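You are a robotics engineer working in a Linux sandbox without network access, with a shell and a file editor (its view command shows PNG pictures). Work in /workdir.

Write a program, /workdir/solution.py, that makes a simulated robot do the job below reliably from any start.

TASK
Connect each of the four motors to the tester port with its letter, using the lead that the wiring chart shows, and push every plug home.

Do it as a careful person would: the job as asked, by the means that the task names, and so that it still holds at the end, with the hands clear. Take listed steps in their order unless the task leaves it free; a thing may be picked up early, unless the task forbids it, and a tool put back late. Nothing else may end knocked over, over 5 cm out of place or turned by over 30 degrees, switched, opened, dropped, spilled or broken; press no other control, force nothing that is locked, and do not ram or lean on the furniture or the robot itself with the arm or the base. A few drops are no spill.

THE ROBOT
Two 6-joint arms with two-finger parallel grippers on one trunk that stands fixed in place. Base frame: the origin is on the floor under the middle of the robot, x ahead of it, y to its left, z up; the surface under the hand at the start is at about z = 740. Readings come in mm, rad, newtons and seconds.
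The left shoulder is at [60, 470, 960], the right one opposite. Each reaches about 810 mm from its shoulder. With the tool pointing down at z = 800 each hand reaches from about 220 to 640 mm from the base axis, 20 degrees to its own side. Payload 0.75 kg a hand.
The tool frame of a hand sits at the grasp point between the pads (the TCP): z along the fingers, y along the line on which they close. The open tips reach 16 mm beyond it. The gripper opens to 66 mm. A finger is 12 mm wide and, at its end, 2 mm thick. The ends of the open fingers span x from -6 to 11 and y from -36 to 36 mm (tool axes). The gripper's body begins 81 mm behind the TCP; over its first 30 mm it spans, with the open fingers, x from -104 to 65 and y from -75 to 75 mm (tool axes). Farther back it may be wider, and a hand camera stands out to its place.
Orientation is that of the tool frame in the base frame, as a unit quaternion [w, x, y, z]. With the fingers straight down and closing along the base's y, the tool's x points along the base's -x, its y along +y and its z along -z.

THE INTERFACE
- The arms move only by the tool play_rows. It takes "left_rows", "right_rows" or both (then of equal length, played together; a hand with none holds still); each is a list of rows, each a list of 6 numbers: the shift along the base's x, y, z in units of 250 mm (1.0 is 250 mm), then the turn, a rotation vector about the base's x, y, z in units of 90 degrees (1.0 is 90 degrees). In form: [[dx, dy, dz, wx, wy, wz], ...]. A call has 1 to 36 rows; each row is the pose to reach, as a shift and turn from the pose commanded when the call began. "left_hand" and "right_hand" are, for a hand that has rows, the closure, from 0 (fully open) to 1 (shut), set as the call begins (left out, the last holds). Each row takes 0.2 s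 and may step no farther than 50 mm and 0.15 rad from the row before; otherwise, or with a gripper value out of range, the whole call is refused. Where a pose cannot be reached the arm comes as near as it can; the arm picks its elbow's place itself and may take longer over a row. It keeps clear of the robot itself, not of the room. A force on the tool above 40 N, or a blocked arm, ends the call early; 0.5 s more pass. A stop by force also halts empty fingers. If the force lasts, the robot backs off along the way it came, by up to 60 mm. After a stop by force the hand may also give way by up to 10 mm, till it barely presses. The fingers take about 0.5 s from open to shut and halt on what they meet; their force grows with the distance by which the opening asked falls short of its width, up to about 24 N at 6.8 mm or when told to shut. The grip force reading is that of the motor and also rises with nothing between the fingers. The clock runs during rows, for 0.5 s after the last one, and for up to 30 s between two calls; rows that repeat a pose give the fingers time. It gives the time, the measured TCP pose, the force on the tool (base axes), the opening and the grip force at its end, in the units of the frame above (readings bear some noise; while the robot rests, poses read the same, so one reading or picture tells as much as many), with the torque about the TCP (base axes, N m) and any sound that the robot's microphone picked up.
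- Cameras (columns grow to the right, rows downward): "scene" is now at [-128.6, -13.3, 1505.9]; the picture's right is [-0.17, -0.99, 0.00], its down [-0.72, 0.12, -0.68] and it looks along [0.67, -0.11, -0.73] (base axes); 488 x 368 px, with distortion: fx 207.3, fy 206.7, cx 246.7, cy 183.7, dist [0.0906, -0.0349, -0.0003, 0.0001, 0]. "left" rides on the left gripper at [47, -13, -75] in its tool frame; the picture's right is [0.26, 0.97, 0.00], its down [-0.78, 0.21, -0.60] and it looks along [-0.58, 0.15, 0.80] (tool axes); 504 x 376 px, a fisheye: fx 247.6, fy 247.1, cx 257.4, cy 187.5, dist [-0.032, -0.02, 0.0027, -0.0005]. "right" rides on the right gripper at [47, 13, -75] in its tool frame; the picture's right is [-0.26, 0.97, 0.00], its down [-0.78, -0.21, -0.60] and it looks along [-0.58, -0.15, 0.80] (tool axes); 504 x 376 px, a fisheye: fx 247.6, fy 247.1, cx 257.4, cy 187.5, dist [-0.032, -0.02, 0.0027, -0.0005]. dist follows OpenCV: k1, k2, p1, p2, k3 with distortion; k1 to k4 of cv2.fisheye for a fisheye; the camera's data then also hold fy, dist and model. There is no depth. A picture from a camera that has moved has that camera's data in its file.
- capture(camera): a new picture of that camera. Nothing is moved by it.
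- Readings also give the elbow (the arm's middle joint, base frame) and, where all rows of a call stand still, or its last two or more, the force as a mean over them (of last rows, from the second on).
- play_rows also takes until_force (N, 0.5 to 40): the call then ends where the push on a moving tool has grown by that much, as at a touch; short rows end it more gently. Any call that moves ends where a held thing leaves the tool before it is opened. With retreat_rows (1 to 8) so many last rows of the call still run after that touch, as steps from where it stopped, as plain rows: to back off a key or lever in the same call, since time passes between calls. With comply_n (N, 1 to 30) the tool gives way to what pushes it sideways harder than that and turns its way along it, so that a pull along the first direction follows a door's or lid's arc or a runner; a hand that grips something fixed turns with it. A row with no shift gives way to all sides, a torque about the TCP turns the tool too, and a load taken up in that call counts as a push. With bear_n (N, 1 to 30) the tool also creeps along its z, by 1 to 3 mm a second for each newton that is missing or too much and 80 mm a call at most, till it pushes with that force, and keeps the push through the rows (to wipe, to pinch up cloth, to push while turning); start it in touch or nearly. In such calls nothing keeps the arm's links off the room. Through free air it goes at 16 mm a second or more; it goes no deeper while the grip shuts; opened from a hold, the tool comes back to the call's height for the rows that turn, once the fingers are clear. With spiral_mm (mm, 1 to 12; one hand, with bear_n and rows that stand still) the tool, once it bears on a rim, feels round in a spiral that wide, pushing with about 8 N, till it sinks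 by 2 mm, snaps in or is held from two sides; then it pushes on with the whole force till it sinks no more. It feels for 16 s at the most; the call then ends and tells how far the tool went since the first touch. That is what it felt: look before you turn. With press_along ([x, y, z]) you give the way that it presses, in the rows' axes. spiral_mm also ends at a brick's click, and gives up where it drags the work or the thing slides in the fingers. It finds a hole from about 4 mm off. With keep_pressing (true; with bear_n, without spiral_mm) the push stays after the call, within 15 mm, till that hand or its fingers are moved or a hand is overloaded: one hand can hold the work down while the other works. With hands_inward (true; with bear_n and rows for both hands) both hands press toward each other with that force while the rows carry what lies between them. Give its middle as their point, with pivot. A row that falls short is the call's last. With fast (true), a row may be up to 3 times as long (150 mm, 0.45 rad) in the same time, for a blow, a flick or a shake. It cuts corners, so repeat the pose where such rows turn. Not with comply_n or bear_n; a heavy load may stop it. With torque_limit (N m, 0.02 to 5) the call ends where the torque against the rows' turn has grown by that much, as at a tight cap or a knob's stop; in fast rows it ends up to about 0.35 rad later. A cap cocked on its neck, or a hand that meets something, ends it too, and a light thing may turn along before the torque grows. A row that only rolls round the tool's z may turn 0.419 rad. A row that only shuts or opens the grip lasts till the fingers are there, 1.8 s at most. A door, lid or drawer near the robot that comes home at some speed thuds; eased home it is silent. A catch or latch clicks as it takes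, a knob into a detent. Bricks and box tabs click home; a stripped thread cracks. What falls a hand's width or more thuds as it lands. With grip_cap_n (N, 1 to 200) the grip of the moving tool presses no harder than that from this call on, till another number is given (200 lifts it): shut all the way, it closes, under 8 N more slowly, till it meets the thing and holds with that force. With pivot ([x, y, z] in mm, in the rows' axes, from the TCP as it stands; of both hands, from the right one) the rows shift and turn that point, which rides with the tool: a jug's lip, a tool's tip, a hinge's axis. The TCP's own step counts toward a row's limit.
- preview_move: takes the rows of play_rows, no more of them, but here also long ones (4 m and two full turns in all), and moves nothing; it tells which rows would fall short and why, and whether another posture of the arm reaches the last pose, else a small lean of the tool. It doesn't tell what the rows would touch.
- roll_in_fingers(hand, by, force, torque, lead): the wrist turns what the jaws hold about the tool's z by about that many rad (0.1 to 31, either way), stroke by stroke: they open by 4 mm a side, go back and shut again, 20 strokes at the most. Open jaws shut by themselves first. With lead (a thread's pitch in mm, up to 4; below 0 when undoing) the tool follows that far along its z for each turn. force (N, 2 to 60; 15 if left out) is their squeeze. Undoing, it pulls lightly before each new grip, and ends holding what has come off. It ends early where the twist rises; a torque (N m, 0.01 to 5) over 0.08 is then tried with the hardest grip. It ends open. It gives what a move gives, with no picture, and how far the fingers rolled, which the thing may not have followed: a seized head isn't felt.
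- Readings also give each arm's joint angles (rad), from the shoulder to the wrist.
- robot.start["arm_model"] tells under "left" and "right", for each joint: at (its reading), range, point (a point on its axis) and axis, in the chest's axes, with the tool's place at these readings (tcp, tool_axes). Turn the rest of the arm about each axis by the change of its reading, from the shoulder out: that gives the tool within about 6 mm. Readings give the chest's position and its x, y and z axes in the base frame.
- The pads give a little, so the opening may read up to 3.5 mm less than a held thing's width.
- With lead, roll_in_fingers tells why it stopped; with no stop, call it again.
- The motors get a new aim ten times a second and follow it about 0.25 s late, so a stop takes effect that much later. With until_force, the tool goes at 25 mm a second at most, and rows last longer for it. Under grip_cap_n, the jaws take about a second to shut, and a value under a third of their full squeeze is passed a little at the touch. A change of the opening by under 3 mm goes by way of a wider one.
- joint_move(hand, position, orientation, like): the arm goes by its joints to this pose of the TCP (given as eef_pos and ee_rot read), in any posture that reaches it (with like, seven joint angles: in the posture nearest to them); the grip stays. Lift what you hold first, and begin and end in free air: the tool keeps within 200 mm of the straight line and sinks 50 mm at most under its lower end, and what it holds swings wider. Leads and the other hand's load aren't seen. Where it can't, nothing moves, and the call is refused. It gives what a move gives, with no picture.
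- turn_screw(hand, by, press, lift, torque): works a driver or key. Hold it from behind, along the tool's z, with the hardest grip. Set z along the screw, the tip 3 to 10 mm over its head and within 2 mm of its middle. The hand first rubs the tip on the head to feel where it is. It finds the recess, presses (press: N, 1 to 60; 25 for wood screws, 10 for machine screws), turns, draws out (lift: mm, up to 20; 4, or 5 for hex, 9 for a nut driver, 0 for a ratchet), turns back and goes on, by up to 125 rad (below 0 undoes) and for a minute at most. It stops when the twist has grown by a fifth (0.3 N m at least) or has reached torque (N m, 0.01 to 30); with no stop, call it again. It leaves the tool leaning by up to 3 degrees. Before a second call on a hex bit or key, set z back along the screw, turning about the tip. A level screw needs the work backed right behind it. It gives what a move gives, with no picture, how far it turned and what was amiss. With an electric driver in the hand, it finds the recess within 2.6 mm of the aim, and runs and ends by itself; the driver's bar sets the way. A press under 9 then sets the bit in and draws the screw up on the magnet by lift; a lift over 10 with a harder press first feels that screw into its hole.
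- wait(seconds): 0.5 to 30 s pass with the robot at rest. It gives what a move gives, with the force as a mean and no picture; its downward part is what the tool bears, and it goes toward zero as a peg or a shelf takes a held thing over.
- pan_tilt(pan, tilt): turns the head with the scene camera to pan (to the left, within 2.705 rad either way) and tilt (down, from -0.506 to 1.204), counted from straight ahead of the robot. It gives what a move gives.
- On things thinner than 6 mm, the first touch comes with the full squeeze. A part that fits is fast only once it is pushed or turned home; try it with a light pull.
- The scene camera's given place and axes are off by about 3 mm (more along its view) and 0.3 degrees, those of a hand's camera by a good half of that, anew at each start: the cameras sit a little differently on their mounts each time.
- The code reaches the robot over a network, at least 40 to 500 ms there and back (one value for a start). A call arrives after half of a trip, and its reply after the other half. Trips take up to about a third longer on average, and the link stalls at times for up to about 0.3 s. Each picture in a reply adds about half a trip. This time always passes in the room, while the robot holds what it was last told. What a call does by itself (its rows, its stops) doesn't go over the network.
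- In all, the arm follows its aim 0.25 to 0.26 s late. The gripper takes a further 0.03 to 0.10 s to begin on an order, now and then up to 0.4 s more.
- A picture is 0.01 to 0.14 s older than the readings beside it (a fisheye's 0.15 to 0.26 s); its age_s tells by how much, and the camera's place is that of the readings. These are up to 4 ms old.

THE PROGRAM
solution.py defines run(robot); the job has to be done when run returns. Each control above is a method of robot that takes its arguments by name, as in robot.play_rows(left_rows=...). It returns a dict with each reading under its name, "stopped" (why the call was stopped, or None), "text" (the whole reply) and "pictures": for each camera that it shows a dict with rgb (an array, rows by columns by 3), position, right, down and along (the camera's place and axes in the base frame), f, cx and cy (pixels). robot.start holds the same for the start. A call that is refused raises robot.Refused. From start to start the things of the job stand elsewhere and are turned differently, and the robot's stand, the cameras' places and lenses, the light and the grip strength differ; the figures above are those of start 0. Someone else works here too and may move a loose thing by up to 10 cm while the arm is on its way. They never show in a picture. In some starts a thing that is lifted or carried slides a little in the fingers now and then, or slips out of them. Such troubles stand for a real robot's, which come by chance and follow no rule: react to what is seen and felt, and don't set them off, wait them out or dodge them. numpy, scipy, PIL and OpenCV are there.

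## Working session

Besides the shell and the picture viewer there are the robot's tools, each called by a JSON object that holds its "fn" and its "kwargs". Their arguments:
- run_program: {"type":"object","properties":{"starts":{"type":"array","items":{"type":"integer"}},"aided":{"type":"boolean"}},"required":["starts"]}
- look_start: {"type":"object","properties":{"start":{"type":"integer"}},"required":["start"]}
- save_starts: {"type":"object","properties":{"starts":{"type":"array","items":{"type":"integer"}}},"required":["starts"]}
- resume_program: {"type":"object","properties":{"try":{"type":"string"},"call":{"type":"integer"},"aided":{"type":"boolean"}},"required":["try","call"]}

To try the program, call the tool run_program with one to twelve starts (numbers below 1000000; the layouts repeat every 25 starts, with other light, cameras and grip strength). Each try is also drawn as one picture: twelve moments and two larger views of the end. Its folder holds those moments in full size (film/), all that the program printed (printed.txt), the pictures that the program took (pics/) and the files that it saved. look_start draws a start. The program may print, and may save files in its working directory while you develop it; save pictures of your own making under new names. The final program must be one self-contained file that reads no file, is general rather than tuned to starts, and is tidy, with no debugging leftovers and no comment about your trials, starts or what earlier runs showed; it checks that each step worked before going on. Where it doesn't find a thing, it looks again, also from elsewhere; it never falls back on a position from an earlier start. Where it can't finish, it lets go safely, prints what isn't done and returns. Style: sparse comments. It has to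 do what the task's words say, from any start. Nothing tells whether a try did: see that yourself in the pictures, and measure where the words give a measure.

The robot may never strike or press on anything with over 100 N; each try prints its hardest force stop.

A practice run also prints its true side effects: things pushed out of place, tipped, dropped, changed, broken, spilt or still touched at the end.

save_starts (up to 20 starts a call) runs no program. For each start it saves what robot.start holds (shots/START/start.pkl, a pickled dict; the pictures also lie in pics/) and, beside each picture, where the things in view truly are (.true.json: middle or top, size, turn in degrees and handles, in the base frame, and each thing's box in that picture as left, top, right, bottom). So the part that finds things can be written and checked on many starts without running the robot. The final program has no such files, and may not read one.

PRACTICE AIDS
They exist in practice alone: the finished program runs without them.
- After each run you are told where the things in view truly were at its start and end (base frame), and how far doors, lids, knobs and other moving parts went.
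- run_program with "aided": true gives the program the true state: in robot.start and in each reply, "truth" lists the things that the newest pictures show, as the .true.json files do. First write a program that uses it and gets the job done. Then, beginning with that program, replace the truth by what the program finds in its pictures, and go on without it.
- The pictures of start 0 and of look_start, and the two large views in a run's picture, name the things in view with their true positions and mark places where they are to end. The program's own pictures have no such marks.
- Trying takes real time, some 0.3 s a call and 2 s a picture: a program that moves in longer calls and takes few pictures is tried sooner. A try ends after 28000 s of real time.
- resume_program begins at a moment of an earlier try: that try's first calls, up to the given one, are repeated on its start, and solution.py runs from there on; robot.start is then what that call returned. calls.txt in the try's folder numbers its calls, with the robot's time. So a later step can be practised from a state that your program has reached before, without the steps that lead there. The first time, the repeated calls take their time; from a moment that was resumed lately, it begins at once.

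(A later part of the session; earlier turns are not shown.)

```bash
cd /workdir; wc -l src/*; cat dev/mk.sh; cat src/a_geom.py src/b_view.py
```

```text
  104 src/a_geom.py
  145 src/b_view.py
  218 src/c_rig.py
  151 src/d_plug.py
  312 src/e_arm.py
  183 src/f_room.py
  257 src/g_plan.py
  360 src/z_job.py
 1730 total
#!/bin/bash
# usage: mk.sh [d] [exp file]   (d = with tracing)
cd /workdir; cat src/[a-z]_*.py > solution.py
if [ "$1" = d ]; then cat dev/dbg2.py $2 >> solution.py; fi
python3 -m py_compile solution.py && wc -l solution.py
"""Connects each motor to the tester port with its letter, by the lead that the chart shows."""
from collections import namedtuple
from contextlib import suppress
from itertools import combinations, islice, product

import cv2
import numpy as np
from scipy.optimize import linear_sum_assignment
from scipy.spatial import cKDTree
from scipy.spatial.transform import Rotation

X, Y, Z = np.eye(3)
DEG = np.pi / 180
TABLE = 740.0


class Mishap(Exception):
    """A step did not go as planned."""


class Shortfall(Mishap):
    """An arm could not follow its rows to the end."""


def unit(v):
    return np.asarray(v, float) / (np.linalg.norm(v) + 1e-12)


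def norm(v):
    return float(np.linalg.norm(v))


def skew(v):
    return np.array([[0, -v[2], v[1]], [v[2], 0, -v[0]], [-v[1], v[0], 0]])


def rot(vector):
    return cv2.Rodrigues(np.asarray(vector, float))[0]


def rotvec(R):
    return Rotation.from_matrix(R).as_rotvec()


def squared_up(R):
    u, _, vt = np.linalg.svd(R)
    return u @ vt


def angle_about(axis, a, b):
    return np.arctan2(axis @ skew(a) @ b, a @ b - (a @ axis) * (b @ axis))


def corners(low, high):
    return np.array([[x, y, z] for x in (low[0], high[0]) for y in (low[1], high[1])
                     for z in (low[2], high[2])], float)


def lattice(low, high, step):
    axes = [np.linspace(a, b, int(np.ceil((b - a) / step)) + 1) for a, b in zip(low, high)]
    return np.array(list(product(*axes)))


class Pose:
    def __init__(self, p, R=np.eye(3)):
        self.p, self.R = np.array(p, float), np.array(R, float)

    def __matmul__(self, other):
        return Pose(self.p + self.R @ other.p, self.R @ other.R)

    def __call__(self, points):
        return np.asarray(points, float) @ self.R.T + self.p

    def inv(self):
        return Pose(-self.p @ self.R, self.R.T)

    def shifted(self, d):
        return Pose(self.p + d, self.R)

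    def nudged(self, twist):
        return Pose(self.p + twist[:3], rot(twist[3:]) @ self.R)

    def minus(self, other):
        return np.r_[self.p - other.p, rotvec(self.R @ other.R.T)]


def robust_fit(residuals, start, covariance, scale=2.0):
    """Fits parameters with a zero-mean prior to outlier-ridden rows of residuals."""
    white = np.linalg.inv(np.linalg.cholesky(covariance))
    step = 1e-3 * np.sqrt(np.diag(covariance))
    x = np.array(start, float)
    for _ in range(6):
        r = residuals(x)
        size = np.linalg.norm(r, axis=1, keepdims=True)
        weight = 1 / np.sqrt(1 + (size / max(scale, 1.5 * np.median(size))) ** 2)
        J = np.array([((residuals(x + d) - r) * weight).ravel() for d in np.diag(step)]).T / step
        information = J.T @ J + white.T @ white
        change = np.linalg.solve(information, J.T @ (r * weight).ravel() + white.T @ white @ x)
        x -= change
        if change @ information @ change < 0.01:
            break
    return x, np.linalg.inv(information)


# Hue, its spread (degrees) and saturation, with the bench mat taken as grey.
COLOURS = {'red': (2, 13, 0.58), 'yellow': (46, 13, 0.6), 'green': (119, 28, 0.36), 'blue': (221, 28, 0.42),
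           'orange': (23, 10, 0.65)}
LEADS = ('red', 'yellow', 'green', 'blue')
CHROMA = np.array([[1, -0.5, -0.5], [0, 0.866, -0.866]], np.float32)


class View:
    """A picture, its lens and the best estimate of the camera's pose."""
    ray_tables = {}

    def __init__(self, picture):
        self.rgb = np.asarray(picture['rgb'], np.float32)
        self.grey = self.rgb.mean(2)
        self.size = np.array(self.grey.shape[::-1])
        self.f = np.array([picture['f'], picture.get('fy', picture['f'])])
        self.c = np.array([picture['cx'], picture['cy']])
        self.k = np.array(picture['dist'], float)
        self.fisheye = picture['model'] == 'fisheye'
        axes = np.array([picture['right'], picture['down'], picture['along']], float)
        self.read = self.pose = Pose(picture['position'], squared_up(axes.T))
        lens = (*self.f, *self.c, *self.k)
        if lens not in self.ray_tables:
            self.ray_tables[lens] = self.unproject(np.dstack(np.meshgrid(*map(np.arange, self.size))))
        self.rays = self.ray_tables[lens]
        self.open = self.clear = self.rays[..., 2] > (0.56 if self.fisheye else 0)
        self.white = np.full(3, 170, np.float32)
        self.maps = {}

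    def pixels(self, P):
        k = self.k
        if self.fisheye:
            r = np.maximum(np.hypot(P[..., 0], P[..., 1]), 1e-9)
            t = np.arctan2(r, P[..., 2])
            gain = t / r * np.polyval([*k[::-1], 1], np.minimum(t, 1.4) ** 2)
            return P[..., :2] * gain[..., None] * self.f + self.c
        m = P[..., :2] / np.maximum(P[..., 2:], 1e-6)
        r2 = np.minimum((m * m).sum(-1, keepdims=True), 2.5)
        tangential = 2 * m * (m @ k[3:1:-1])[..., None] + r2 * k[3:1:-1]
        return (m * np.polyval([k[4], k[1], k[0], 1], r2) + tangential) * self.f + self.c

    def unproject(self, uv):
        m = (uv - self.c) / self.f
        for _ in range(20):
            t = np.linalg.norm(m, axis=-1, keepdims=True) + 1e-9
            t_ray = t if self.fisheye else np.arctan(t)
            ray = np.concatenate([m / t * np.sin(t_ray), np.cos(t_ray)], -1)
            m = m + 0.8 * (uv - self.pixels(ray)) / self.f
        return ray

    def project(self, points, pose=None):
        pose = pose or self.pose
        return self.pixels((np.asarray(points, float) - pose.p) @ pose.R)

    def on_level(self, uv, z):
        d = self.pose.R @ self.unproject(np.asarray(uv, float))
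        return self.pose.p + d * (z - self.pose.p[2]) / min(d[2], -1e-3)

    def sample(self, image, uv):
        maps = np.asarray(uv, np.float32)
        flat = maps.reshape(-1, maps.shape[-2] if maps.ndim > 2 else 1, 2)
        out = cv2.remap(np.asarray(image, np.float32), flat, None, cv2.INTER_LINEAR)
        return out.reshape(maps.shape[:-1] + image.shape[2:])

    def sees(self, points):
        return self.sample(self.clear, self.project(points)) > 0.99

    def balance(self, points):
        """Takes the white balance from those points of the mat that are in view."""
        values = self.sample(self.rgb, self.project(points))[self.sees(points)]
        values = values[values.max(1) < 252]
        if len(values) > 60:
            light = values.sum(1)
            self.white = np.median(values[light >= np.percentile(light, 40)], 0)
            self.maps = {}
        return len(values) > 60

    def tint(self, colour):
        """Linear in the pixel values, so blur does not shift its edges."""
        hue = COLOURS[colour][0] * DEG
        return (self.rgb / self.white) @ (np.float32([np.cos(hue), np.sin(hue)]) @ CHROMA)

    def share(self, colour):
        """How much of each pixel has this colour, from 0 to 1."""
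        if colour not in self.maps:
            n = cv2.GaussianBlur(self.rgb, (0, 0), 0.7) / self.white
            chroma = n @ CHROMA.T
            hue, spread, saturation = COLOURS[colour]
            off = (np.arctan2(chroma[..., 1], chroma[..., 0]) / DEG - hue + 180) % 360 - 180
            strength = np.linalg.norm(chroma, axis=2) / (n.max(2) + 0.15) / saturation
            gate = np.exp(-(off / spread) ** 4)
            self.maps[colour] = (np.clip((strength - 0.15) / 0.7, 0, 1) * gate).astype(np.float32)
        return self.maps[colour]

    def leads(self):
        """The pixels on and next to any lead."""
        if LEADS not in self.maps:
            self.maps[LEADS] = cv2.dilate(np.uint8(sum(map(self.share, LEADS)) > 0.45), np.ones((5, 5))) > 0
        return self.maps[LEADS]

    def silhouette(self, solids, grow=0, pose=None):
        """The pixels that convex solids, each given by its corners, cover."""
        mask = np.zeros(self.grey.shape, np.uint8)
        for points in solids:
            hull = cv2.convexHull(np.int32(np.clip(self.project(points, pose), -3000, 3000) * 8))
            cv2.fillConvexPoly(mask, hull, 1, shift=3)
            if grow:
                cv2.polylines(mask, [hull], True, 1, 2 * grow, shift=3)
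        return mask > 0

    def hide(self, solids, grow=3):
        self.clear = self.clear & ~self.silhouette(solids, grow)


def correlate(image, template, mask):
    """Normalised correlation of a masked template at every place in the image."""
    def slide(a, b):
        return cv2.matchTemplate(a, b.astype(np.float32), cv2.TM_CCORR)
    count = mask.sum()
    centred = (template - template[mask].mean()) * mask
    spread = np.maximum(slide(image * image, mask) - slide(image, mask) ** 2 / count, 0)
    return slide(image, centred) / np.sqrt((spread + 16 * count) * ((centred ** 2).sum() + 1e-6))


def summit(scores, least):
    """The best place in a map of scores, to a fraction of a pixel from its middle, and its score."""
    i, j = np.unravel_index(scores.argmax(), scores.shape)
    n = scores[max(i - 1, 0):i + 2, max(j - 1, 0):j + 2]
    if scores[i, j] < least or n.shape != (3, 3):
        return None
    mixed = (n[0, 0] + n[2, 2] - n[0, 2] - n[2, 0]) / 4
    curve = np.array([[n[1] @ [1, -2, 1], mixed], [mixed, n[:, 1] @ [1, -2, 1]]])
    if np.linalg.eigvalsh(curve)[1] > -0.003:
        return None
    offset = np.linalg.solve(curve, [(n[1, 0] - n[1, 2]) / 2, (n[0, 1] - n[2, 1]) / 2])
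    return np.array([j, i]) - len(scores) // 2 + np.clip(offset, -1, 1), scores[i, j]


def cut(image, low, high):
    """The part of an image between two corners, black beyond its border."""
    shift = np.float32([[1, 0, -low[0]], [0, 1, -low[1]]])
    size = tuple(int(v) for v in np.subtract(high, low))
    return cv2.warpAffine(np.asarray(image, np.float32), shift, size, flags=cv2.INTER_NEAREST)
```

```bash
cd /workdir; cat src/f_room.py src/g_plan.py
```

```text
HOUSING = np.vstack([lattice((-27, -75, -111), (27, 75, -81), 15), lattice((35, -30, -100), (70, 30, -68), 15),
                     lattice((-104, -30, -150), (-45, 30, -108), 20), lattice((-45, -45, -240), (45, 45, -111), 30)])
FINGER_SKIN = np.array([(x, y, z) for z in [*range(16, -30, -4), *range(-30, -82, -10)]
                        for x0, x1, *ys in [[np.interp(-z, -FINGER[:, 0], column) for column in FINGER.T[1:]]]
                        for x in np.linspace(x0, x1, 4) for y in ys])
DECK = np.array([(-300, -700, 0), (174, 700, 838)])
SLACK = 330


def hold(tilt, twist=0, lean=0):
    """The tool in the axes of a lying plug that it grips by the sides, its fingers tilted toward the nose."""
    R = rot(Z * twist * DEG) @ rot(X * lean * DEG) @ rot(-Y * tilt * DEG) @ DOWN
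    height = 4.5 * abs(R[2, 0]) + 6 * abs(R[2, 1]) - 4
    return Pose([R[0, 2] - 4.5, 0, height] - R @ [2.5, 0, 16], R)


def stretch(points):
    """Where to pinch a piece of cable that these points outline, or None if they form no thin line."""
    if len(points) < 7:
        return None
    spread, axes = np.linalg.eigh(np.cov(points[:, :2].T))
    if spread[0] > 6 or spread[1] < 45:
        return None
    return lying(points.mean(0), np.arctan2(axes[1, 1], axes[0, 1])) @ Pose((4.5, 0, -2.5))


def locate_cable(view, colour, expected):
    grid = expected(lattice((-20, -14, -1), (11, 14, -1), 1))
    found = stretch(grid[view.sample(view.share(colour), view.project(grid)) > 0.5])
    if found and found.R[:, 0] @ expected.R[:, 0] < 0:
        return found @ Pose(-9 * X, rot(np.pi * Z))
    return found


def locate_plug(view, colour, expected):
    found = find_plugs(view, colour, expected.p[:2] - 30, expected.p[:2] + 30)
    if not found or found[0][0] < 0.7:
        return None
    pose, length = fit_plug(view, colour, found[0][1], (5, 5, 1.5, 1, 1, 8))
    pose = pose if length > 30 else found[0][1]
    return lying(pose.p, heading(pose)).shifted(Z * np.clip(pose.p[2] - TABLE - 6, -0.5, 3))


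def stand_out(view, colour, home):
    """How far a plug stands out of its socket, as it also does when askew; infinite if it is not seen there."""
    pose, length = fit_plug(view, colour, home, (4, 0.5, 0.5, 2, 2, 2))
    zone = view.silhouette([pose(BODY)]) & view.clear
    if length < 30 or zone.sum() < 40 or view.share(colour)[zone].mean() < 0.4:
        return np.inf
    askew, length = fit_plug(view, colour, home, (4, 2, 1, 2, 4, 9))
    _, pitch, yaw = np.abs(rotvec(home.R.T @ askew.R)) / DEG
    return -home.inv()(pose.p)[0] + 0.25 * max(yaw - 5, pitch - 7, 0) * (length > 55)


def crowding(view, colour, pose):
    """The area, in square mm, of other leads that seem to lie where the fingers will take a plug."""
    zone = view.silhouette([pose(corners((-14, -13, -5), (7, 13, 6)))]) & view.clear
    others = sum(view.share(other)[zone] for other in LEADS if other != colour)
    return (others > 0.4).sum() * (norm(pose.p - view.pose.p) / view.f[0]) ** 2


def overlying(view, colour, place):
    """The leads that lie on this one near a place: they fill the breaks in its line."""
    grid = lattice(place - [75, 75, 0], place + [75, 75, 0], 0.75).reshape(201, 201, 3)
    shares = {lead: view.sample(view.share(lead) * view.clear, view.project(grid)) for lead in LEADS}
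    count, labels = cv2.connectedComponents(np.uint8(shares.pop(colour) > 0.45))
    pieces = [piece for i in range(1, count) if len(piece := np.argwhere(labels == i)) > 40]
    found = set()
    for a, b in combinations(pieces, 2):
        distances, nearest = cKDTree(b).query(a)
        i = distances.argmin()
        across = tuple(np.linspace(a[i], b[nearest[i]], 20).round().astype(int).T)
        found |= {other for other, share in shares.items() if distances[i] < 70 and share[across].mean() > 0.2}
    return found


def gap(points, pose, low, high):
    """How far the nearest of the points is from a box."""
    local = pose.inv()(points)
    return np.linalg.norm(np.maximum(np.maximum(low - local, local - high), 0), axis=1).min()


class Room:
    """What the hands have to keep clear of."""

    def __init__(self, rig):
        self.rig, self.seated = rig, {}
        boxes = [((-38, -100, 0), (36, 100, PORT_Z)), ((62, -400, 0), (300, 400, 300))]
        for y in MOTOR_Y:
            boxes += [((LABEL_X, y - 25, 0), (23, y + 25, 68)), ((SOCKET_X, y - 11, 30), (0, y + 11, 46)),
                      ((-24, y - 24, 68), (24, y + 24, 94))]
        self.fixed = [(rig.pose, *np.array(box)) for box in boxes] + [(Pose((0, 0, 0)), *DECK)]

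    def unplugged(self, colour):
        return 2 - list(self.seated.values()).count(colour)

    def seated_plugs(self):
        return [self.rig.mouth(site) @ SEATED for site in self.seated]

    def enclosure(self, point):
        """How surely, from 0 to 1, a point on the mat lies within the loop of a finished lead."""
        x, y, _ = self.rig.pose.inv()(point)
        inside = -np.inf
        for colour in set(self.seated.values()):
            ends = [(MOTOR_Y if kind == 'motor' else PORT_Y)[i] for (kind, i), lead in self.seated.items() if lead == colour]
            if len(ends) == 2:
                depth = np.sqrt(max(SLACK ** 2 - np.ptp(ends) ** 2, 0)) / 2
                inside = max(inside, min(x + depth, y - min(ends), max(ends) - y))
        return np.interp(inside, (-30, 0), (0, 1))

    def clearance(self, tool, opening, load=None):
        """The room left round a hand, and round the plug that it carries by this hold."""
        skin = FINGER_SKIN + Y * opening / 2
        slim = tool(np.vstack([skin, skin * [1, -1, 1]] + ([load.inv()(np.vstack([NOSE, BODY]))] if load else [])))
        bulky = tool(HOUSING)
        boxes = self.fixed + [(plug, BODY_LOW - [6, 0, 0], BODY_HIGH + [6, 0, 0]) for plug in self.seated_plugs()]
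        return min(bulky[:, 2].min() - TABLE - 4, *(min(gap(slim, *box), gap(bulky, *box) - 4) for box in boxes))


Plug = namedtuple('Plug', 'colour pose score')


class Bench:
    """The loose plugs and the cables on the mat."""
    LOW, HIGH, PITCH = np.array([170.0, -480]), np.array([540.0, 480]), 3.0

    def __init__(self, room, views):
        self.room, self.views, self.found, self.cables = room, views, {}, {}
        xs, ys = (np.arange(a, b, self.PITCH) for a, b in zip(self.LOW, self.HIGH))
        grid = np.dstack([*np.meshgrid(xs, ys), np.full((len(ys), len(xs)), TABLE + 3)])
        for view in views:
            view.hide([plug(BODY) for plug in room.seated_plugs()])
        uvs = [view.project(grid) for view in views]
        unseen = [~view.sees(grid) for view in views]
        for colour in LEADS:
            maps = [view.sample(view.share(colour), uv) > 0.3 for view, uv in zip(views, uvs)]
            near = [cv2.dilate(np.uint8(m), np.ones((5, 5))) > 0 for m in maps]
            self.cables[colour] = grid[np.any([m & ~u for m, u in zip(maps, unseen)], 0)
                                       & np.all([n | u for n, u in zip(near, unseen)], 0)]
        self.foreign = {colour: cKDTree(np.vstack([self.cables[other] for other in LEADS if other != colour]))
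                        for colour in LEADS}

    def plugs(self, colour):
        if colour not in self.found:
            found = sorted((Plug(colour, pose, score) for view in self.views
                            for score, pose in find_plugs(view, colour, self.LOW, self.HIGH) if score > 0.6),
                           key=lambda plug: -plug.score)
            distinct = [a for n, a in enumerate(found) if all(norm(a.pose.p - b.pose.p) > 24 for b in found[:n])]
            self.found[colour] = distinct[:self.room.unplugged(colour)]
        return self.found[colour]

    def lane(self, colour):
        """How far ahead of the robot a lead lies."""
        points = self.cables[colour]
        points = points[np.abs(points[:, 1] - self.room.rig.pose.p[1]) < 260]
        return np.median(points[:, 0]) if len(points) else 0

    def clutter(self, colour, pose, radius):
        """The area, in square mm, of other leads within a radius of a plug's middle."""
        return self.foreign[colour].query_ball_point(pose(-4.5 * X), radius, return_length=True) * self.PITCH ** 2

    def contacts(self, colour):
        """Places on the mat where a lead meets another one that is not yet connected."""
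        points, places = self.cables[colour], []
        others = [self.cables[other] for other in LEADS if other != colour and self.room.unplugged(other)]
        meeting = cKDTree(np.vstack(others + [0 * X])).query(points)[0] < 10
        points = points[meeting & (np.abs(points[:, 1] - self.room.rig.pose.p[1]) < 320)]
        while len(points):
            near = np.linalg.norm(points - points[0], axis=1) < 90
            places.append((points[near].min(0) + points[near].max(0)) / 2)
            points = points[~near]
        return places

    def stretches(self, colour):
        """Places where a lead's cable lies straight and by itself."""
        points, found = self.cables[colour], []
        for point in points[::3]:
            pose = stretch(points[np.linalg.norm(points - point, axis=1) < 18])
            if pose and all(norm(pose.p - other.p) > 12 for other in found) and not self.clutter(colour, pose, 17):
                found.append(pose)
        return found


OPEN, AJAR, SHUT = 66, 26, 0
PLUG_WIDTH, ROLLED_WIDTH, CABLE_WIDTH = (14.0, 17.4), (9.0, 21.5), (0.5, 6.5)
TILTS = {'motor': (35, 28, 41, 20, 14), 'port': (36, 41)}
TRAIL, LIFT = 340, 45
# A hand that comes from the far side of a lead's motor is apt to get the cable wound round it.
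CROSSING_OVER = 0.5
Grasp = namedtuple('Grasp', 'arm tilt twist lean')
Step = namedtuple('Step', 'colour place grasp site spot by_cable', defaults=(None, None, False))


def hover(tool):
    return (tool @ Pose(-20 * Z)).shifted(25 * Z)


def standoff(mouth, grip):
    return mouth @ TOUCHING @ Pose(-18 * X) @ grip @ Pose(-30 * Z)


def bearing(direction):
    return np.arctan2(direction[1], direction[0])


def heading(pose):
    return bearing(pose.R[:, 0])


def wrapped(angle):
    return (angle + np.pi) % (2 * np.pi) - np.pi


def tail(plug):
    """The point from which a plug's cable is free to bend."""
    return plug(-40 * X)


def trailed(plug, *path):
    """Where a loose plug gets to while the lead's other plug is carried through these poses."""
    place, angle = plug.p[:2], heading(plug)
    for a, b in zip(path, path[1:]):
        for hand in np.linspace(tail(a), tail(b), 5)[1:, :2]:
            pull = max(norm(place - hand) - TRAIL, 0)
            angle += wrapped(bearing(place - hand) - angle) * (1 - np.exp(-pull / 60))
            place = place - pull * unit(place - hand)
    return lying(place, angle)


def leeway(arm, *poses):
    """The least joint margin at these neighbouring poses of the tool."""
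    q = np.array([arm.joints_for(pose) for pose in poses])
    return -1 if np.ptp(q, axis=0).max() > 1.5 else min(map(arm.chain.margin, q))


def winding(arm, goal, origin):
    """How far round the fingers a cable that comes from this origin lies once the hand has swept to the goal."""
    path = [arm.q] + arm.sweep(goal, 30 * Z)
    return abs(np.unwrap([bearing(arm.tool_at(q).inv()(origin)) for q in path])[-1])


class Planner:
    """Chooses which plug to take next, with which hand, and where to."""

    def __init__(self, arms, room, wiring):
        self.arms, self.room, self.rig, self.wiring = arms, room, room.rig, wiring
        self.history, self.setbacks, self.covers = [], [], {}

    def sites(self, colour):
        return [self.rig.site(kind, self.wiring[colour]) for kind in ('motor', 'port')]

    def anchor(self, colour):
        """The plug by which a lead is already tied to the rig, or None."""
        return next((self.rig.mouth(site) @ SEATED for site in self.sites(colour) if site in self.room.seated), None)

    def can_insert(self, arm, site, grip, least=0.06):
        mouth = self.rig.mouth(site)
        return (leeway(arm, standoff(mouth, grip), mouth @ SEATED @ grip) > least
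                and self.room.clearance(mouth @ SEATED @ grip, PLUG_WIDTH[1]) > 0.5)

    def can_take(self, grasp, pose, least=0.07, room=7):
        tool = pose @ hold(*grasp[1:])
        return (leeway(grasp.arm, hover(tool), tool, tool.shifted(LIFT * Z)) > least
                and all(self.room.clearance(t, AJAR) > room for t in (tool, tool.shifted(14 * Z), hover(tool))))

    def inserters(self, site):
        options = [(arm, tilt) for tilt in TILTS[site.kind] for arm in self.arms]
        return [(arm, tilt) for arm, tilt in options if self.can_insert(arm, site, hold(tilt))]

    def tries(self, colour, pose, like=lambda step: True):
        return sum(step.colour == colour and norm(step.place.p - pose.p) < 25 and like(step) for step in self.setbacks)

    def begun(self, colour):
        return any(step.colour == colour for step in self.history)

    def queue(self, bench):
        """The unfinished leads: one that is begun comes first, then those on top, then those nearest the rig."""
        def merit(colour):
            setbacks = sum(step.colour == colour for step in self.setbacks)
            return bench.lane(colour) + 900 * self.begun(colour) - 300 * len(self.covers.get(colour, ())) - 130 * setbacks
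        return sorted(filter(self.room.unplugged, LEADS), key=merit, reverse=True)

    def steps(self, bench):
        """The steps that could be taken next, the most promising first."""
        for colour in self.queue(bench):
            for options in Prospects(self, bench, colour).rounds():
                yield from (step for _, step in sorted(options, key=lambda option: option[0]))


class Prospects:
    """What can be done with one lead as it lies; costs count roughly in extra moves."""

    def __init__(self, planner, bench, colour):
        self.planner, self.bench, self.colour = planner, bench, colour
        self.rig, self.room = planner.rig, planner.room
        self.anchor, self.plugs = planner.anchor(colour), bench.plugs(colour)
        self.sites = [site for site in planner.sites(colour) if site not in self.room.seated]
        self.inserters = {site: planner.inserters(site) for site in self.sites}
        self.side = np.sign(MOTOR_Y[planner.sites(colour)[0].index])
        self.takers = {site: [(arm, hold(tilt)) for arm, tilt in self.inserters[site] if tilt in (20, 36, 41)]
                       for site in self.sites}

    def rounds(self):
        """Lists of costs and steps; the dearer kinds are only worked out if no cheap step will do."""
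        options = []
        for kind, limit in ((self.insertions, 1.5), (self.relocations, 4.5)):
            options += [option for plug in self.plugs for option in self.weigh(plug, kind)]
            yield [option for option in options if option[0] < limit]
            options = [option for option in options if option[0] >= limit]
        yield options + [(5 + cost + self.planner.tries(self.colour, step.place), step) for cost, step in self.tows()]

    def weigh(self, plug, kind):
        place, tries = plug.pose, self.planner.tries
        other, site = None, self.sites[0]
        if not self.anchor:
            other = next((p.pose for p in self.plugs if p is not plug), place @ Pose(-385 * X, rot(np.pi * Z)))
            site = self.sites[int((other.p[1] - place.p[1]) * MOTOR_Y[site.index] > 0)]
        doubt = 10 * max(0.8 - plug.score, 0) + 0.6 * tries(self.colour, place)
        doubt += min(self.bench.clutter(self.colour, place, 16) / 150, 0.6)
        for cost, step in kind(place, site, other):
            alike = tries(self.colour, place, lambda failed: bool(failed.site) == bool(step.site))
            same = tries(self.colour, place, lambda failed: failed.grasp == step.grasp)
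            yield cost + doubt + 0.6 * alike + 0.6 * same, step

    def trouble(self, plug, site):
        """What it would cost to get a plug that lies like this to its socket."""
        reach = min((np.interp(min(leeway(arm, plug @ Pose(0 * X, rot(Z * turn)) @ grip) for turn in (-0.2, 0.2)),
                               (-0.35, 0.05, 0.3), (1.5, 0.9, 0)) + CROSSING_OVER * (arm.sign != self.side)
                     for arm, grip in self.takers[site]), default=1.5)
        depth = self.rig.pose.inv()(plug.p)[0]
        return (reach + min(self.bench.clutter(self.colour, plug, 24) / 200, 1) + 1.5 * self.room.enclosure(plug.p)
                + np.interp(depth, (-340, -305, -115, -85, -60, -35), (2, 0, 0, 0.4, 1.2, 2.5)))

    def insertions(self, place, site, other):
        grasps = []
        for lean, twist, (arm, tilt) in product((0, 9, -9), (0, 8, -8), self.inserters[site]):
            if self.planner.can_take(grasp := Grasp(arm, tilt, twist, lean), place):
                tool = place @ hold(*grasp[1:])
                grasps.append((abs(lean) / 40 + abs(twist) / 100 + TILTS[site.kind].index(tilt) / 50
                               + CROSSING_OVER * (arm.sign != self.side)
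                               + 2 * max(0.2 - leeway(arm, tool, hover(tool)), 0), grasp))
        for cost, grasp in sorted(grasps, key=lambda option: option[0])[:5]:
            extra, via = 0, None
            if other and site.kind == 'port':
                extra = 2.5 + self.trouble(other, self.sites[0])
            elif other:
                extra, via = self.draw(grasp, place, other)
            yield cost + extra, Step(self.colour, place, grasp, site, via)

    def draw(self, grasp, place, other):
        """A detour on the way to the motor that draws the lead's other plug to where it can be taken."""
        motor, port = self.sites
        goal, grip = self.rig.mouth(motor) @ SEATED, hold(grasp.tilt)
        options = [(self.trouble(trailed(other, place, goal), port), None)]
        lengths = range(30, 300, 20) if self.room.enclosure(place.p) < 0.7 else []
        for length, turn in product(lengths, np.arange(-40, 41, 10) * DEG):
            point = place.p + rot(Z * turn) @ unit(place.p - other.p) * length
            via = lying(point, bearing(point - other.p)).shifted(LIFT * Z)
            if abs(point[1] - self.rig.pose.p[1]) < 360 and 220 < point[0] < self.rig.pose.p[0] - 60:
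                cost = self.trouble(trailed(other, place, via, goal), port) + 0.05 + length / 600 + 0.3 * abs(turn)
                options.append((cost, via))
        for cost, via in sorted(options, key=lambda option: option[0]):
            if not via or (leeway(grasp.arm, place @ grip, via @ grip) > 0.05
                           and self.room.clearance(via @ grip, AJAR, grip) > 10):
                return 0.6 * cost, via

    def places(self):
        return self.rig.pose(lattice((-305, -270, 0), (-95, 270, 0), 30))

    def spots(self, place, site, other):
        """Where a plug would stay put and be easy to take, with the cost, best first."""
        spots = []
        for point in self.places():
            if other:
                end = trailed(other, place, lying(point, bearing(point - other.p)))
                angle, span = bearing(point - end.p), norm((point - end.p)[:2])
                cost = max(min(norm(place.p - other.p), 360) - span, 0) / 100
            else:
                away = (point - tail(self.anchor))[:2]
                angle, span = bearing(away), norm(away) + 50 * abs(self.anchor.R[2, 0])
                angle += 0.5 * wrapped(angle - np.pi) * abs(self.anchor.R[0, 0])
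                cost = max(250 - span, 0) / 100 + (span > TRAIL - 45)
            if cost >= 1 or norm(point - place.p) < 30:
                continue
            cost += norm(point - place.p) / 500
            cost += 0.5 * sum(step.colour == self.colour and not step.site and norm(step.spot.p - point) < 45
                              for step in self.planner.history)
            if other:
                far = self.sites[site == self.sites[0]]
                cost += (0.3 if far.kind == 'port' else 1.3) * self.trouble(end, far)
            weight = 0.3 if other and site.kind == 'port' else 1.3
            for turn in np.array([0, 25, -25, 50, -50]) * DEG:
                spot = lying(point, angle + turn)
                spots.append((cost + 0.8 * turn ** 2 + weight * self.trouble(spot, site), spot))
        return sorted(spots, key=lambda spot: spot[0])

    def moves(self, place, spots, leans):
        """Grasps that can shift something from its place to one of the spots: cost, grasp and spot."""
        can_take, options = self.planner.can_take, []
        for lean, twist, tilt, arm in product(leans, (0, 180), (0, 15, -15, 30, -30), self.planner.arms):
            grasp, grip = Grasp(arm, tilt, twist, lean), hold(tilt, twist, lean)
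            if options and abs(lean) > abs(options[0][1].lean):
                break
            if can_take(grasp, place):
                roll = arm.joints_for(place @ grip)[5]
                fitting = ((cost, spot) for cost, spot in spots[:250] if abs(arm.joints_for(spot @ grip)[5] - roll) < 2.8
                           and can_take(grasp, spot, 0.1))
                for cost, spot in islice(fitting, 1):
                    cost += abs(tilt) / 150 + twist / 900 + abs(lean) / 40 + 3 * max(0.2 - leeway(arm, place @ grip), 0)
                    options.append((cost, grasp, spot))
        return options

    def relocations(self, place, site, other):
        """Carrying a plug out of a finished lead's loop would tug at that, so towing is preferred there."""
        shifts = sum(step.colour == self.colour and not step.site for step in self.planner.history)
        for cost, grasp, spot in self.moves(place, self.spots(place, site, other), (0, 9, -9, 16, -16, 24, -24)):
            yield 1 + cost + 0.2 * shifts + 5 * (self.room.enclosure(place.p) > 0.7), Step(self.colour, place, grasp, spot=spot)

    def tows(self):
        """Ways to draw a plug that cannot be taken, or is not seen, into the open by its cable."""
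        stretches = self.bench.stretches(self.colour)
        ends = [plug.pose.p for plug in self.plugs]
        if stretches and len(ends) < len(self.sites) and (ends or self.anchor):
            known = ends[0] if ends else self.anchor.p
            ends.append(max((s.p for s in stretches), key=lambda p: norm(p - known)))
        for end in ends:
            site = min(self.sites, key=lambda site: norm(self.rig.mouth(site).p - end))
            for place in sorted(stretches, key=lambda s: abs(norm(s.p - end) - 50) + 60 * self.planner.tries(self.colour, s))[:4]:
                length, spots = norm(place.p - end), []
                for goal in self.places():
                    tied = self.anchor and norm(goal - tail(self.anchor)) > max(TRAIL - 90 - length, norm(place.p - tail(self.anchor)))
                    if norm(end - goal) > length + 50 and not tied:
                        angle = bearing(end - goal)
                        turn = wrapped(2 * (angle - heading(place))) / 2
                        spots.append((self.trouble(lying(goal + unit(end - goal) * length, angle), site)
                                      + norm(goal - place.p) / 200, lying(goal, heading(place) + turn)))
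                for cost, grasp, spot in self.moves(place, sorted(spots, key=lambda spot: spot[0]), (0, 12, -12)):
                    yield cost - self.trouble(lying(end, heading(place)), site), Step(self.colour, place, grasp, None, spot, True)
```

```bash
cd /workdir; cat src/z_job.py
```

```text
ARCHES = [30 * Z, 70 * Z, 50 * Z - 60 * X, 110 * Z - 40 * X, 80 * Z - 130 * X, 0 * Z]
# Pushing makes the hand give way inward and downward, so it aims a little off the mouth.
AIM = {'motor': (0.3, 0.8), 'port': (0.9, 0.0)}
PROUD = 1.5


class Job:
    def __init__(self, robot):
        self.robot = robot
        self.arms = [Arm(robot, 'left'), Arm(robot, 'right')]
        self.rig = self.room = self.planner = None
        self.held = self.bench = None
        self.grasps, self.rechecked = {}, []

    def do(self):
        self.locate_rig()
        for arm in self.arms:
            self.calibrate(arm)
        if len(self.rig.letters) < len(SITES):
            raise Mishap('the letters on the motors and ports could not be read')
        self.planner = Planner(self.arms, self.room, self.read_wiring())
        idle = 0
        for _ in range(50):
            if len(self.room.seated) == len(SITES) or any(arm.heard_pop for arm in self.arms):
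                if self.inspect() and len(self.room.seated) == len(SITES):
                    return
                continue
            bench = self.survey(idle)
            step = next((step for step in self.planner.steps(bench) if self.permitted(step)), None)
            idle = 0 if step else idle + 1
            if step:
                self.attempt(step)
            elif idle > 4:
                raise Mishap('no remaining plug can be found or reached')
        raise Mishap('too many tries have failed')

    def name(self, site):
        return f'{site.kind} {self.rig.letters[site]}'

    def route(self, arm, goal, flipped=False):
        load = self.held[1] if self.held else None

        def clearance(tool):
            return self.room.clearance(tool, arm.opening, load) if self.room else 99
        wanted, options = min(25, clearance(arm.pose) - 1, clearance(goal) - 1), []
        for arch in ARCHES:
            path = arm.sweep(goal, arch, flipped)
            if min(arm.chain.margin(q, flipped != arm.flipped) for q in path) > min(0.03, arm.chain.margin(arm.q)):
                options.append((min(clearance(arm.tool_at(q)) for q in path), path))
                if options[-1][0] >= wanted:
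                    break
        room, path = max(options, key=lambda option: option[0], default=(0, None))
        return path if path and room >= min(6, wanted) else None

    def travel(self, arm, goal, opening=None, flipped=False):
        for _ in range(2):
            if path := self.route(arm, goal, flipped):
                with suppress(Shortfall):
                    return arm.follow(path, 22 if self.held else 36, opening)
        raise Mishap(f'there is no clear way for the {arm.side} hand')

    def park(self, arm, variant=0):
        """Lifts a hand to where it is out of the way and overlooks its half of the mat."""
        lane = self.bench.lane(self.planner.queue(self.bench)[0]) if self.bench and len(self.room.seated) < 8 else 400
        x, y, z, yaw = [(np.clip(lane, 330, 395), 240, 990, 95), (330, 280, 1030, 95), (420, 210, 990, 110)][variant % 3]
        middle = self.rig.pose.p[1] if self.rig else 0
        goal = pointing((x, arm.sign * y + 0.7 * middle, z), -arm.sign * yaw, -15)
        if norm(arm.pose.p - goal.p) > 15:
            self.travel(arm, goal, OPEN)

    def locate_rig(self):
        for arm in self.arms:
            self.park(arm)
        for variant, pan in enumerate((0, 0.25, -0.25)):
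            for arm in self.arms:
                self.park(arm, variant)
            self.robot.pan_tilt(pan=pan, tilt=0.85)
            view = View(self.robot.capture(camera='scene')['pictures']['scene'])
            view.balance(lattice((250, -250, TABLE), (450, 250, TABLE), 10))
            if pose := find_rig(view):
                self.rig = Rig(pose)
                self.room = Room(self.rig)
                return
        raise Mishap('the motors and the tester were not found')

    def calibrate(self, arm):
        """Shows the rig to a hand's camera from several sides, and reads the letters meanwhile."""
        fixes = 0
        for x, y, z, yaw, pitch in [(-120, 60, 135, 0, 42), (-115, 165, 105, 0, 45), (-100, 70, 120, 0, 25),
                                    (-125, 20, 140, -10, 40), (-130, 130, 130, -20, 25), (-120, 210, 100, -15, 35),
                                    (-150, 110, 150, 0, 35), (-90, 110, 110, 10, 20)]:
            goal = self.rig.pose @ pointing((x, arm.sign * y, z), arm.sign * yaw, pitch)
            if leeway(arm, goal) < 0.1:
                continue
            self.travel(arm, goal, OPEN)
            view = arm.look(self.rig)
            if arm.fix(view, self.rig, rough=fixes < 2):
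                fixes += 1
                if self.rig.read(view):
                    arm.fix(view, self.rig)
            unread = arm is self.arms[-1] and len(self.rig.letters) < len(SITES)
            if fixes >= 3 and not unread:
                break
        self.park(arm)
        if fixes < 2:
            raise Mishap(f'the {arm.side} camera does not recognise the rig')

    def read_wiring(self):
        arm, evidence = self.arms[0], {colour: np.zeros(4) for colour in LEADS}
        for x, y, z, yaw in [(-190, 140, 260, -22), (-160, 140, 270, -36), (-160, 160, 250, -10), (-220, 200, 300, -30)]:
            self.travel(arm, self.rig.pose @ pointing((x, y, z), yaw, 15), OPEN)
            for colour, scores in read_chart(arm.look(self.rig), self.rig).items():
                evidence[colour] = max(evidence[colour], scores, key=distinctness)
            if letters := assign(list(evidence.values())):
                print('chart:', ', '.join(f'{colour} lead for {letter}' for colour, letter in zip(LEADS, letters)))
                return dict(zip(LEADS, letters))
        raise Mishap('the wiring chart could not be read')

    def see(self, arm):
        view = arm.look(self.rig)
        if self.held:
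            plug = arm.pose @ self.held[1].inv()
            view.hide([plug(BODY), plug(NOSE), plug(BOOT)], 5)
        arm.fix(view, self.rig)
        return view

    def survey(self, variant):
        for arm in self.arms:
            self.park(arm, variant)
        self.bench = Bench(self.room, [self.see(arm) for arm in self.arms])
        self.sort_out()
        return self.bench

    def sort_out(self):
        """Looks closely at the crossings of a lead that is next, since lifting it from under another would kink that."""
        covers = self.planner.covers = {}
        while (colour := self.planner.queue(self.bench)[0]) not in covers and not self.planner.begun(colour):
            covers[colour] = set()
            for place in self.bench.contacts(colour):
                if view := self.close_up(place):
                    covers[colour] |= set(filter(self.room.unplugged, overlying(view, colour, place)))

    def close_up(self, place):
        """A picture from close above a place on the mat, or None."""
        for (yaw, pitch), arm in product([(90, 0), (60, 5), (0, 10)], sorted(self.arms, key=lambda arm: -arm.sign * place[1])):
            over = pointing(place, -arm.sign * yaw, pitch)
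            goal = over.shifted(-165 * unit(over.R @ arm.mount.R[:, 2] - 0.6 * Z)) @ Pose(-arm.mount.p)
            if leeway(arm, goal) > 0.1 and self.room.clearance(goal, OPEN) > 15 and self.reaches(arm, goal):
                self.travel(arm, goal, OPEN)
                view = self.see(arm)
                self.park(arm)
                return view

    def reaches(self, arm, goal, *beyond):
        """Whether the room and the robot's own body leave the hand a way there."""
        path = self.route(arm, goal)
        return bool(path) and arm.would_reach(path + [arm.joints_for(pose) for pose in beyond])

    def permitted(self, step):
        tool = step.place @ hold(*step.grasp[1:])
        return self.reaches(step.grasp.arm, hover(tool), tool.shifted(-6 * X))

    def attempt(self, step):
        arm = step.grasp.arm
        self.planner.history.append(step)
        try:
            if not self.take(step):
                self.planner.setbacks.append(step)
                return self.lay_down(arm, self.tipped(arm, step.place if step.site else step.spot))
            if not step.site:
                return self.lay_down(arm, step.spot)
            if step.spot:
                arm.move(step.spot @ self.held[1], pace=15)
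            self.insert(arm, step.site, step.place(-TRAIL * X))
            self.grasps[step.site] = arm, hold(step.grasp.tilt)
            self.make_sure(step.site)
        except Mishap as mishap:
            print(f'{step.colour} lead: {mishap}')
            self.planner.setbacks.append(step)
            self.recover(arm, step.place)

    def take(self, step):
        """Grips and lifts a plug or its cable; false if the plug turns out to have lain on its edge."""
        grasp, place = step.grasp, step.place
        arm, grip = grasp.arm, hold(*grasp[1:])
        self.travel(arm, hover(place @ grip), AJAR)
        for _ in range(3):
            view = self.see(arm)
            arm.tips_found = arm.tips_found or arm.find_tips(view)
            expected, place = place, (locate_cable if step.by_cable else locate_plug)(view, step.colour, place)
            if place is None:
                raise Mishap('it is no longer where it was seen')
            if not self.planner.can_take(grasp, place, 0.02, 3.5):
                raise Mishap('it cannot be taken as it lies')
            if norm(place.p - expected.p) < 12 and abs(wrapped(heading(place) - heading(expected))) < 20 * DEG:
                break
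            arm.move(hover(place @ grip))
        low, high = CABLE_WIDTH if step.by_cable else np.add(PLUG_WIDTH, (0, abs(grasp.lean) / 7))
        crowded = not step.by_cable and crowding(view, step.colour, place) > 15
        for rise in (3, 5) if crowded else (0, 3.5):
            if arm.opening < AJAR - 3:
                self.let_go(arm)
            arm.approach((place @ grip).shifted(rise * Z), 14 * Z, 1.5)
            arm.stay(opening=SHUT)
            width = arm.opening
            if width < high or step.by_cable:
                break
        rolled = not (step.by_cable or crowded) and ROLLED_WIDTH[0] < width < ROLLED_WIDTH[1]
        if not (low < width < high or rolled):
            raise Mishap(f'the fingers closed to {width} mm')
        self.held = step.colour, hold(grasp.tilt, 0, grasp.lean / 2) if step.site else grip
        arm.move(arm.pose.shifted(LIFT * Z), pace=12)
        return low < width < high

    def tipped(self, arm, spot):
        """A way to put down a plug that lay on its edge so that it falls flat."""
        grip, way = self.held[1], (-1) ** len(self.planner.history)
        for lean in way * np.array([45, -45, 37, -37, 25, -25]) * DEG:
            tipped = spot.shifted(5 * Z) @ Pose(0 * X, rot(X * lean))
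            if leeway(arm, tipped @ grip, (tipped @ grip).shifted(LIFT * Z)) > 0.05 and self.room.clearance(tipped @ grip, AJAR) > 3:
                return tipped
        return spot

    def lay_down(self, arm, spot):
        tool = spot @ self.held[1]
        self.travel(arm, tool.shifted(LIFT * Z))
        arm.move(tool.shifted(0.5 * Z), pace=8)
        self.let_go(arm)
        arm.move(arm.pose.shifted(45 * Z), pace=15)

    def let_go(self, arm):
        arm.stay(opening=AJAR)
        self.held = None

    def study_grip(self, arm, site):
        """Measures how the plug sits in the fingers, and where the hand is."""
        colour, grip = self.held
        view = self.see(arm)
        pose, length = fit_plug(view, colour, arm.pose @ grip.inv(), (3, 2, 3, 4, 6, 3))
        if length < 40:
            raise Mishap('the plug does not sit in the fingers as it should')
        self.held = colour, pose.inv() @ arm.pose
        if not self.planner.can_insert(arm, site, self.held[1], 0.02):
            raise Mishap('the plug has shifted too far in the fingers')
        return self.held[1]

    def insert(self, arm, site, origin):
        colour, grip = self.held
        sideways, upward = AIM[site.kind]
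        mouth = self.rig.mouth(site) @ Pose((0, arm.sign * sideways, upward))
        axis = mouth.R[:, 0]
        anchor = self.planner.anchor(colour)
        origin = tail(anchor) if anchor else origin
        flipped = site.kind == 'port' and winding(arm, standoff(mouth, grip), origin) > np.pi
        self.travel(arm, standoff(mouth, grip), flipped=flipped)
        for spiral in (4, 6, 4, 7):
            grip = self.study_grip(arm, site)
            arm.move(mouth @ TOUCHING @ Pose(-8 * X) @ grip, pace=12)
            grip = self.study_grip(arm, site)
            if arm.approach(mouth @ TOUCHING @ Pose(-2.5 * X) @ grip, -9 * axis, 0.4, arm.inch) < 1:
                self.push(arm, site, spiral)
            if 'snap' in arm.reply.get('heard', ''):
                self.room.seated[site] = colour
                return self.back_off(arm)
            arm.move(arm.pose.shifted(-15 * axis), standoff(mouth, grip), pace=10)
        raise Mishap(f'the plug did not go into {self.name(site)}')

    def push(self, arm, site, spiral):
        arm.stay(bear_n=15, spiral_mm=spiral, press_along=self.rig.mouth(site).R[:, 0].tolist())

    def back_off(self, arm):
        self.let_go(arm)
        arm.move(arm.pose @ Pose(-45 * Z), pace=12)

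    def make_sure(self, site):
        """With the open hand close behind a plug: pushes it home if it stands out, then leaves its cable's loop."""
        (arm, grip), colour, home = self.grasps[site], self.room.seated[site], self.rig.mouth(site) @ SEATED
        for tolerance in (PROUD, 2 * PROUD):
            out = stand_out(self.see(arm), colour, home)
            if not tolerance < out < 8:
                break
            tool = home @ Pose(-out * X) @ grip
            arm.approach(tool, -14 * tool.R[:, 2], 1.0)
            arm.stay(opening=SHUT)
            if PLUG_WIDTH[0] < arm.opening < PLUG_WIDTH[1]:
                self.push(arm, site, 2)
                arm.sync()
            self.back_off(arm)
        arm.move(arm.pose @ Pose(-55 * Z), pace=20)

    def measure_seats(self):
        """How far each plug that was pushed home now stands out, by the view that is kindest to it."""
        out = dict.fromkeys(self.room.seated, np.inf)
        for (x, y, z, pitch), arm in product([(-150, 110, 150, 35), (-120, 190, 170, 25), (-160, 30, 140, 40)], self.arms):
            sites = [site for site in out if out[site] > PROUD and (site.index < 2) == (arm.sign > 0)]
            goal = self.rig.pose @ pointing((x, arm.sign * y, z), 0, pitch)
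            if sites and leeway(arm, goal) > 0.1:
                self.travel(arm, goal, OPEN)
                view = self.see(arm)
                for site in sites:
                    out[site] = min(out[site], stand_out(view, self.room.seated[site], self.rig.mouth(site) @ SEATED))
                self.park(arm)
        return out

    def inspect(self):
        """Sees to plugs that a cable has tugged at; tells whether all were found home."""
        for arm in self.arms:
            self.park(arm)
            arm.heard_pop = False
        amiss = {site: out for site, out in self.measure_seats().items() if out > PROUD * (1 + self.rechecked.count(site))}
        for site, out in amiss.items():
            print(f'{self.room.seated[site]} lead: no longer home in {self.name(site)}')
            if out > 8:
                del self.room.seated[site]
                continue
            self.rechecked.append(site)
            arm, grip = self.grasps[site]
            behind = self.rig.mouth(site) @ SEATED @ grip @ Pose(-45 * Z)
            try:
                self.travel(arm, behind @ Pose(-55 * Z), AJAR + 7)
                arm.move(behind, pace=15)
                self.make_sure(site)
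                self.park(arm)
            except Mishap as mishap:
                print(f'at {self.name(site)}: {mishap}')
                self.recover(arm)
        return not amiss

    def recover(self, arm, place=None):
        """Lays what the hand still holds back where it was taken, and lifts the hand clear."""
        for _ in range(3):
            try:
                if self.held and arm.opening > 0.8:
                    self.lay_down(arm, place.shifted(8 * Z))
                else:
                    self.let_go(arm)
                    arm.move((arm.pose @ Pose(-20 * Z)).shifted(20 * Z), pace=12)
                return self.park(arm)
            except Mishap as mishap:
                print(f'while backing out: {mishap}')
        self.held = None

    def report(self):
        seated = self.room.seated if self.room else {}
        for site in SITES if self.planner else []:
            print(f'{self.name(site)}:', f'{seated[site]} lead' if site in seated else 'NOT connected')
        if not self.planner:
            print('no motor is connected')


def run(robot):
    job = Job(robot)
    try:
        job.do()
    except Mishap as mishap:
        print(f'stopping: {mishap}')
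    for arm in job.arms:
        with suppress(Mishap):
            job.park(arm)
    job.report()
```

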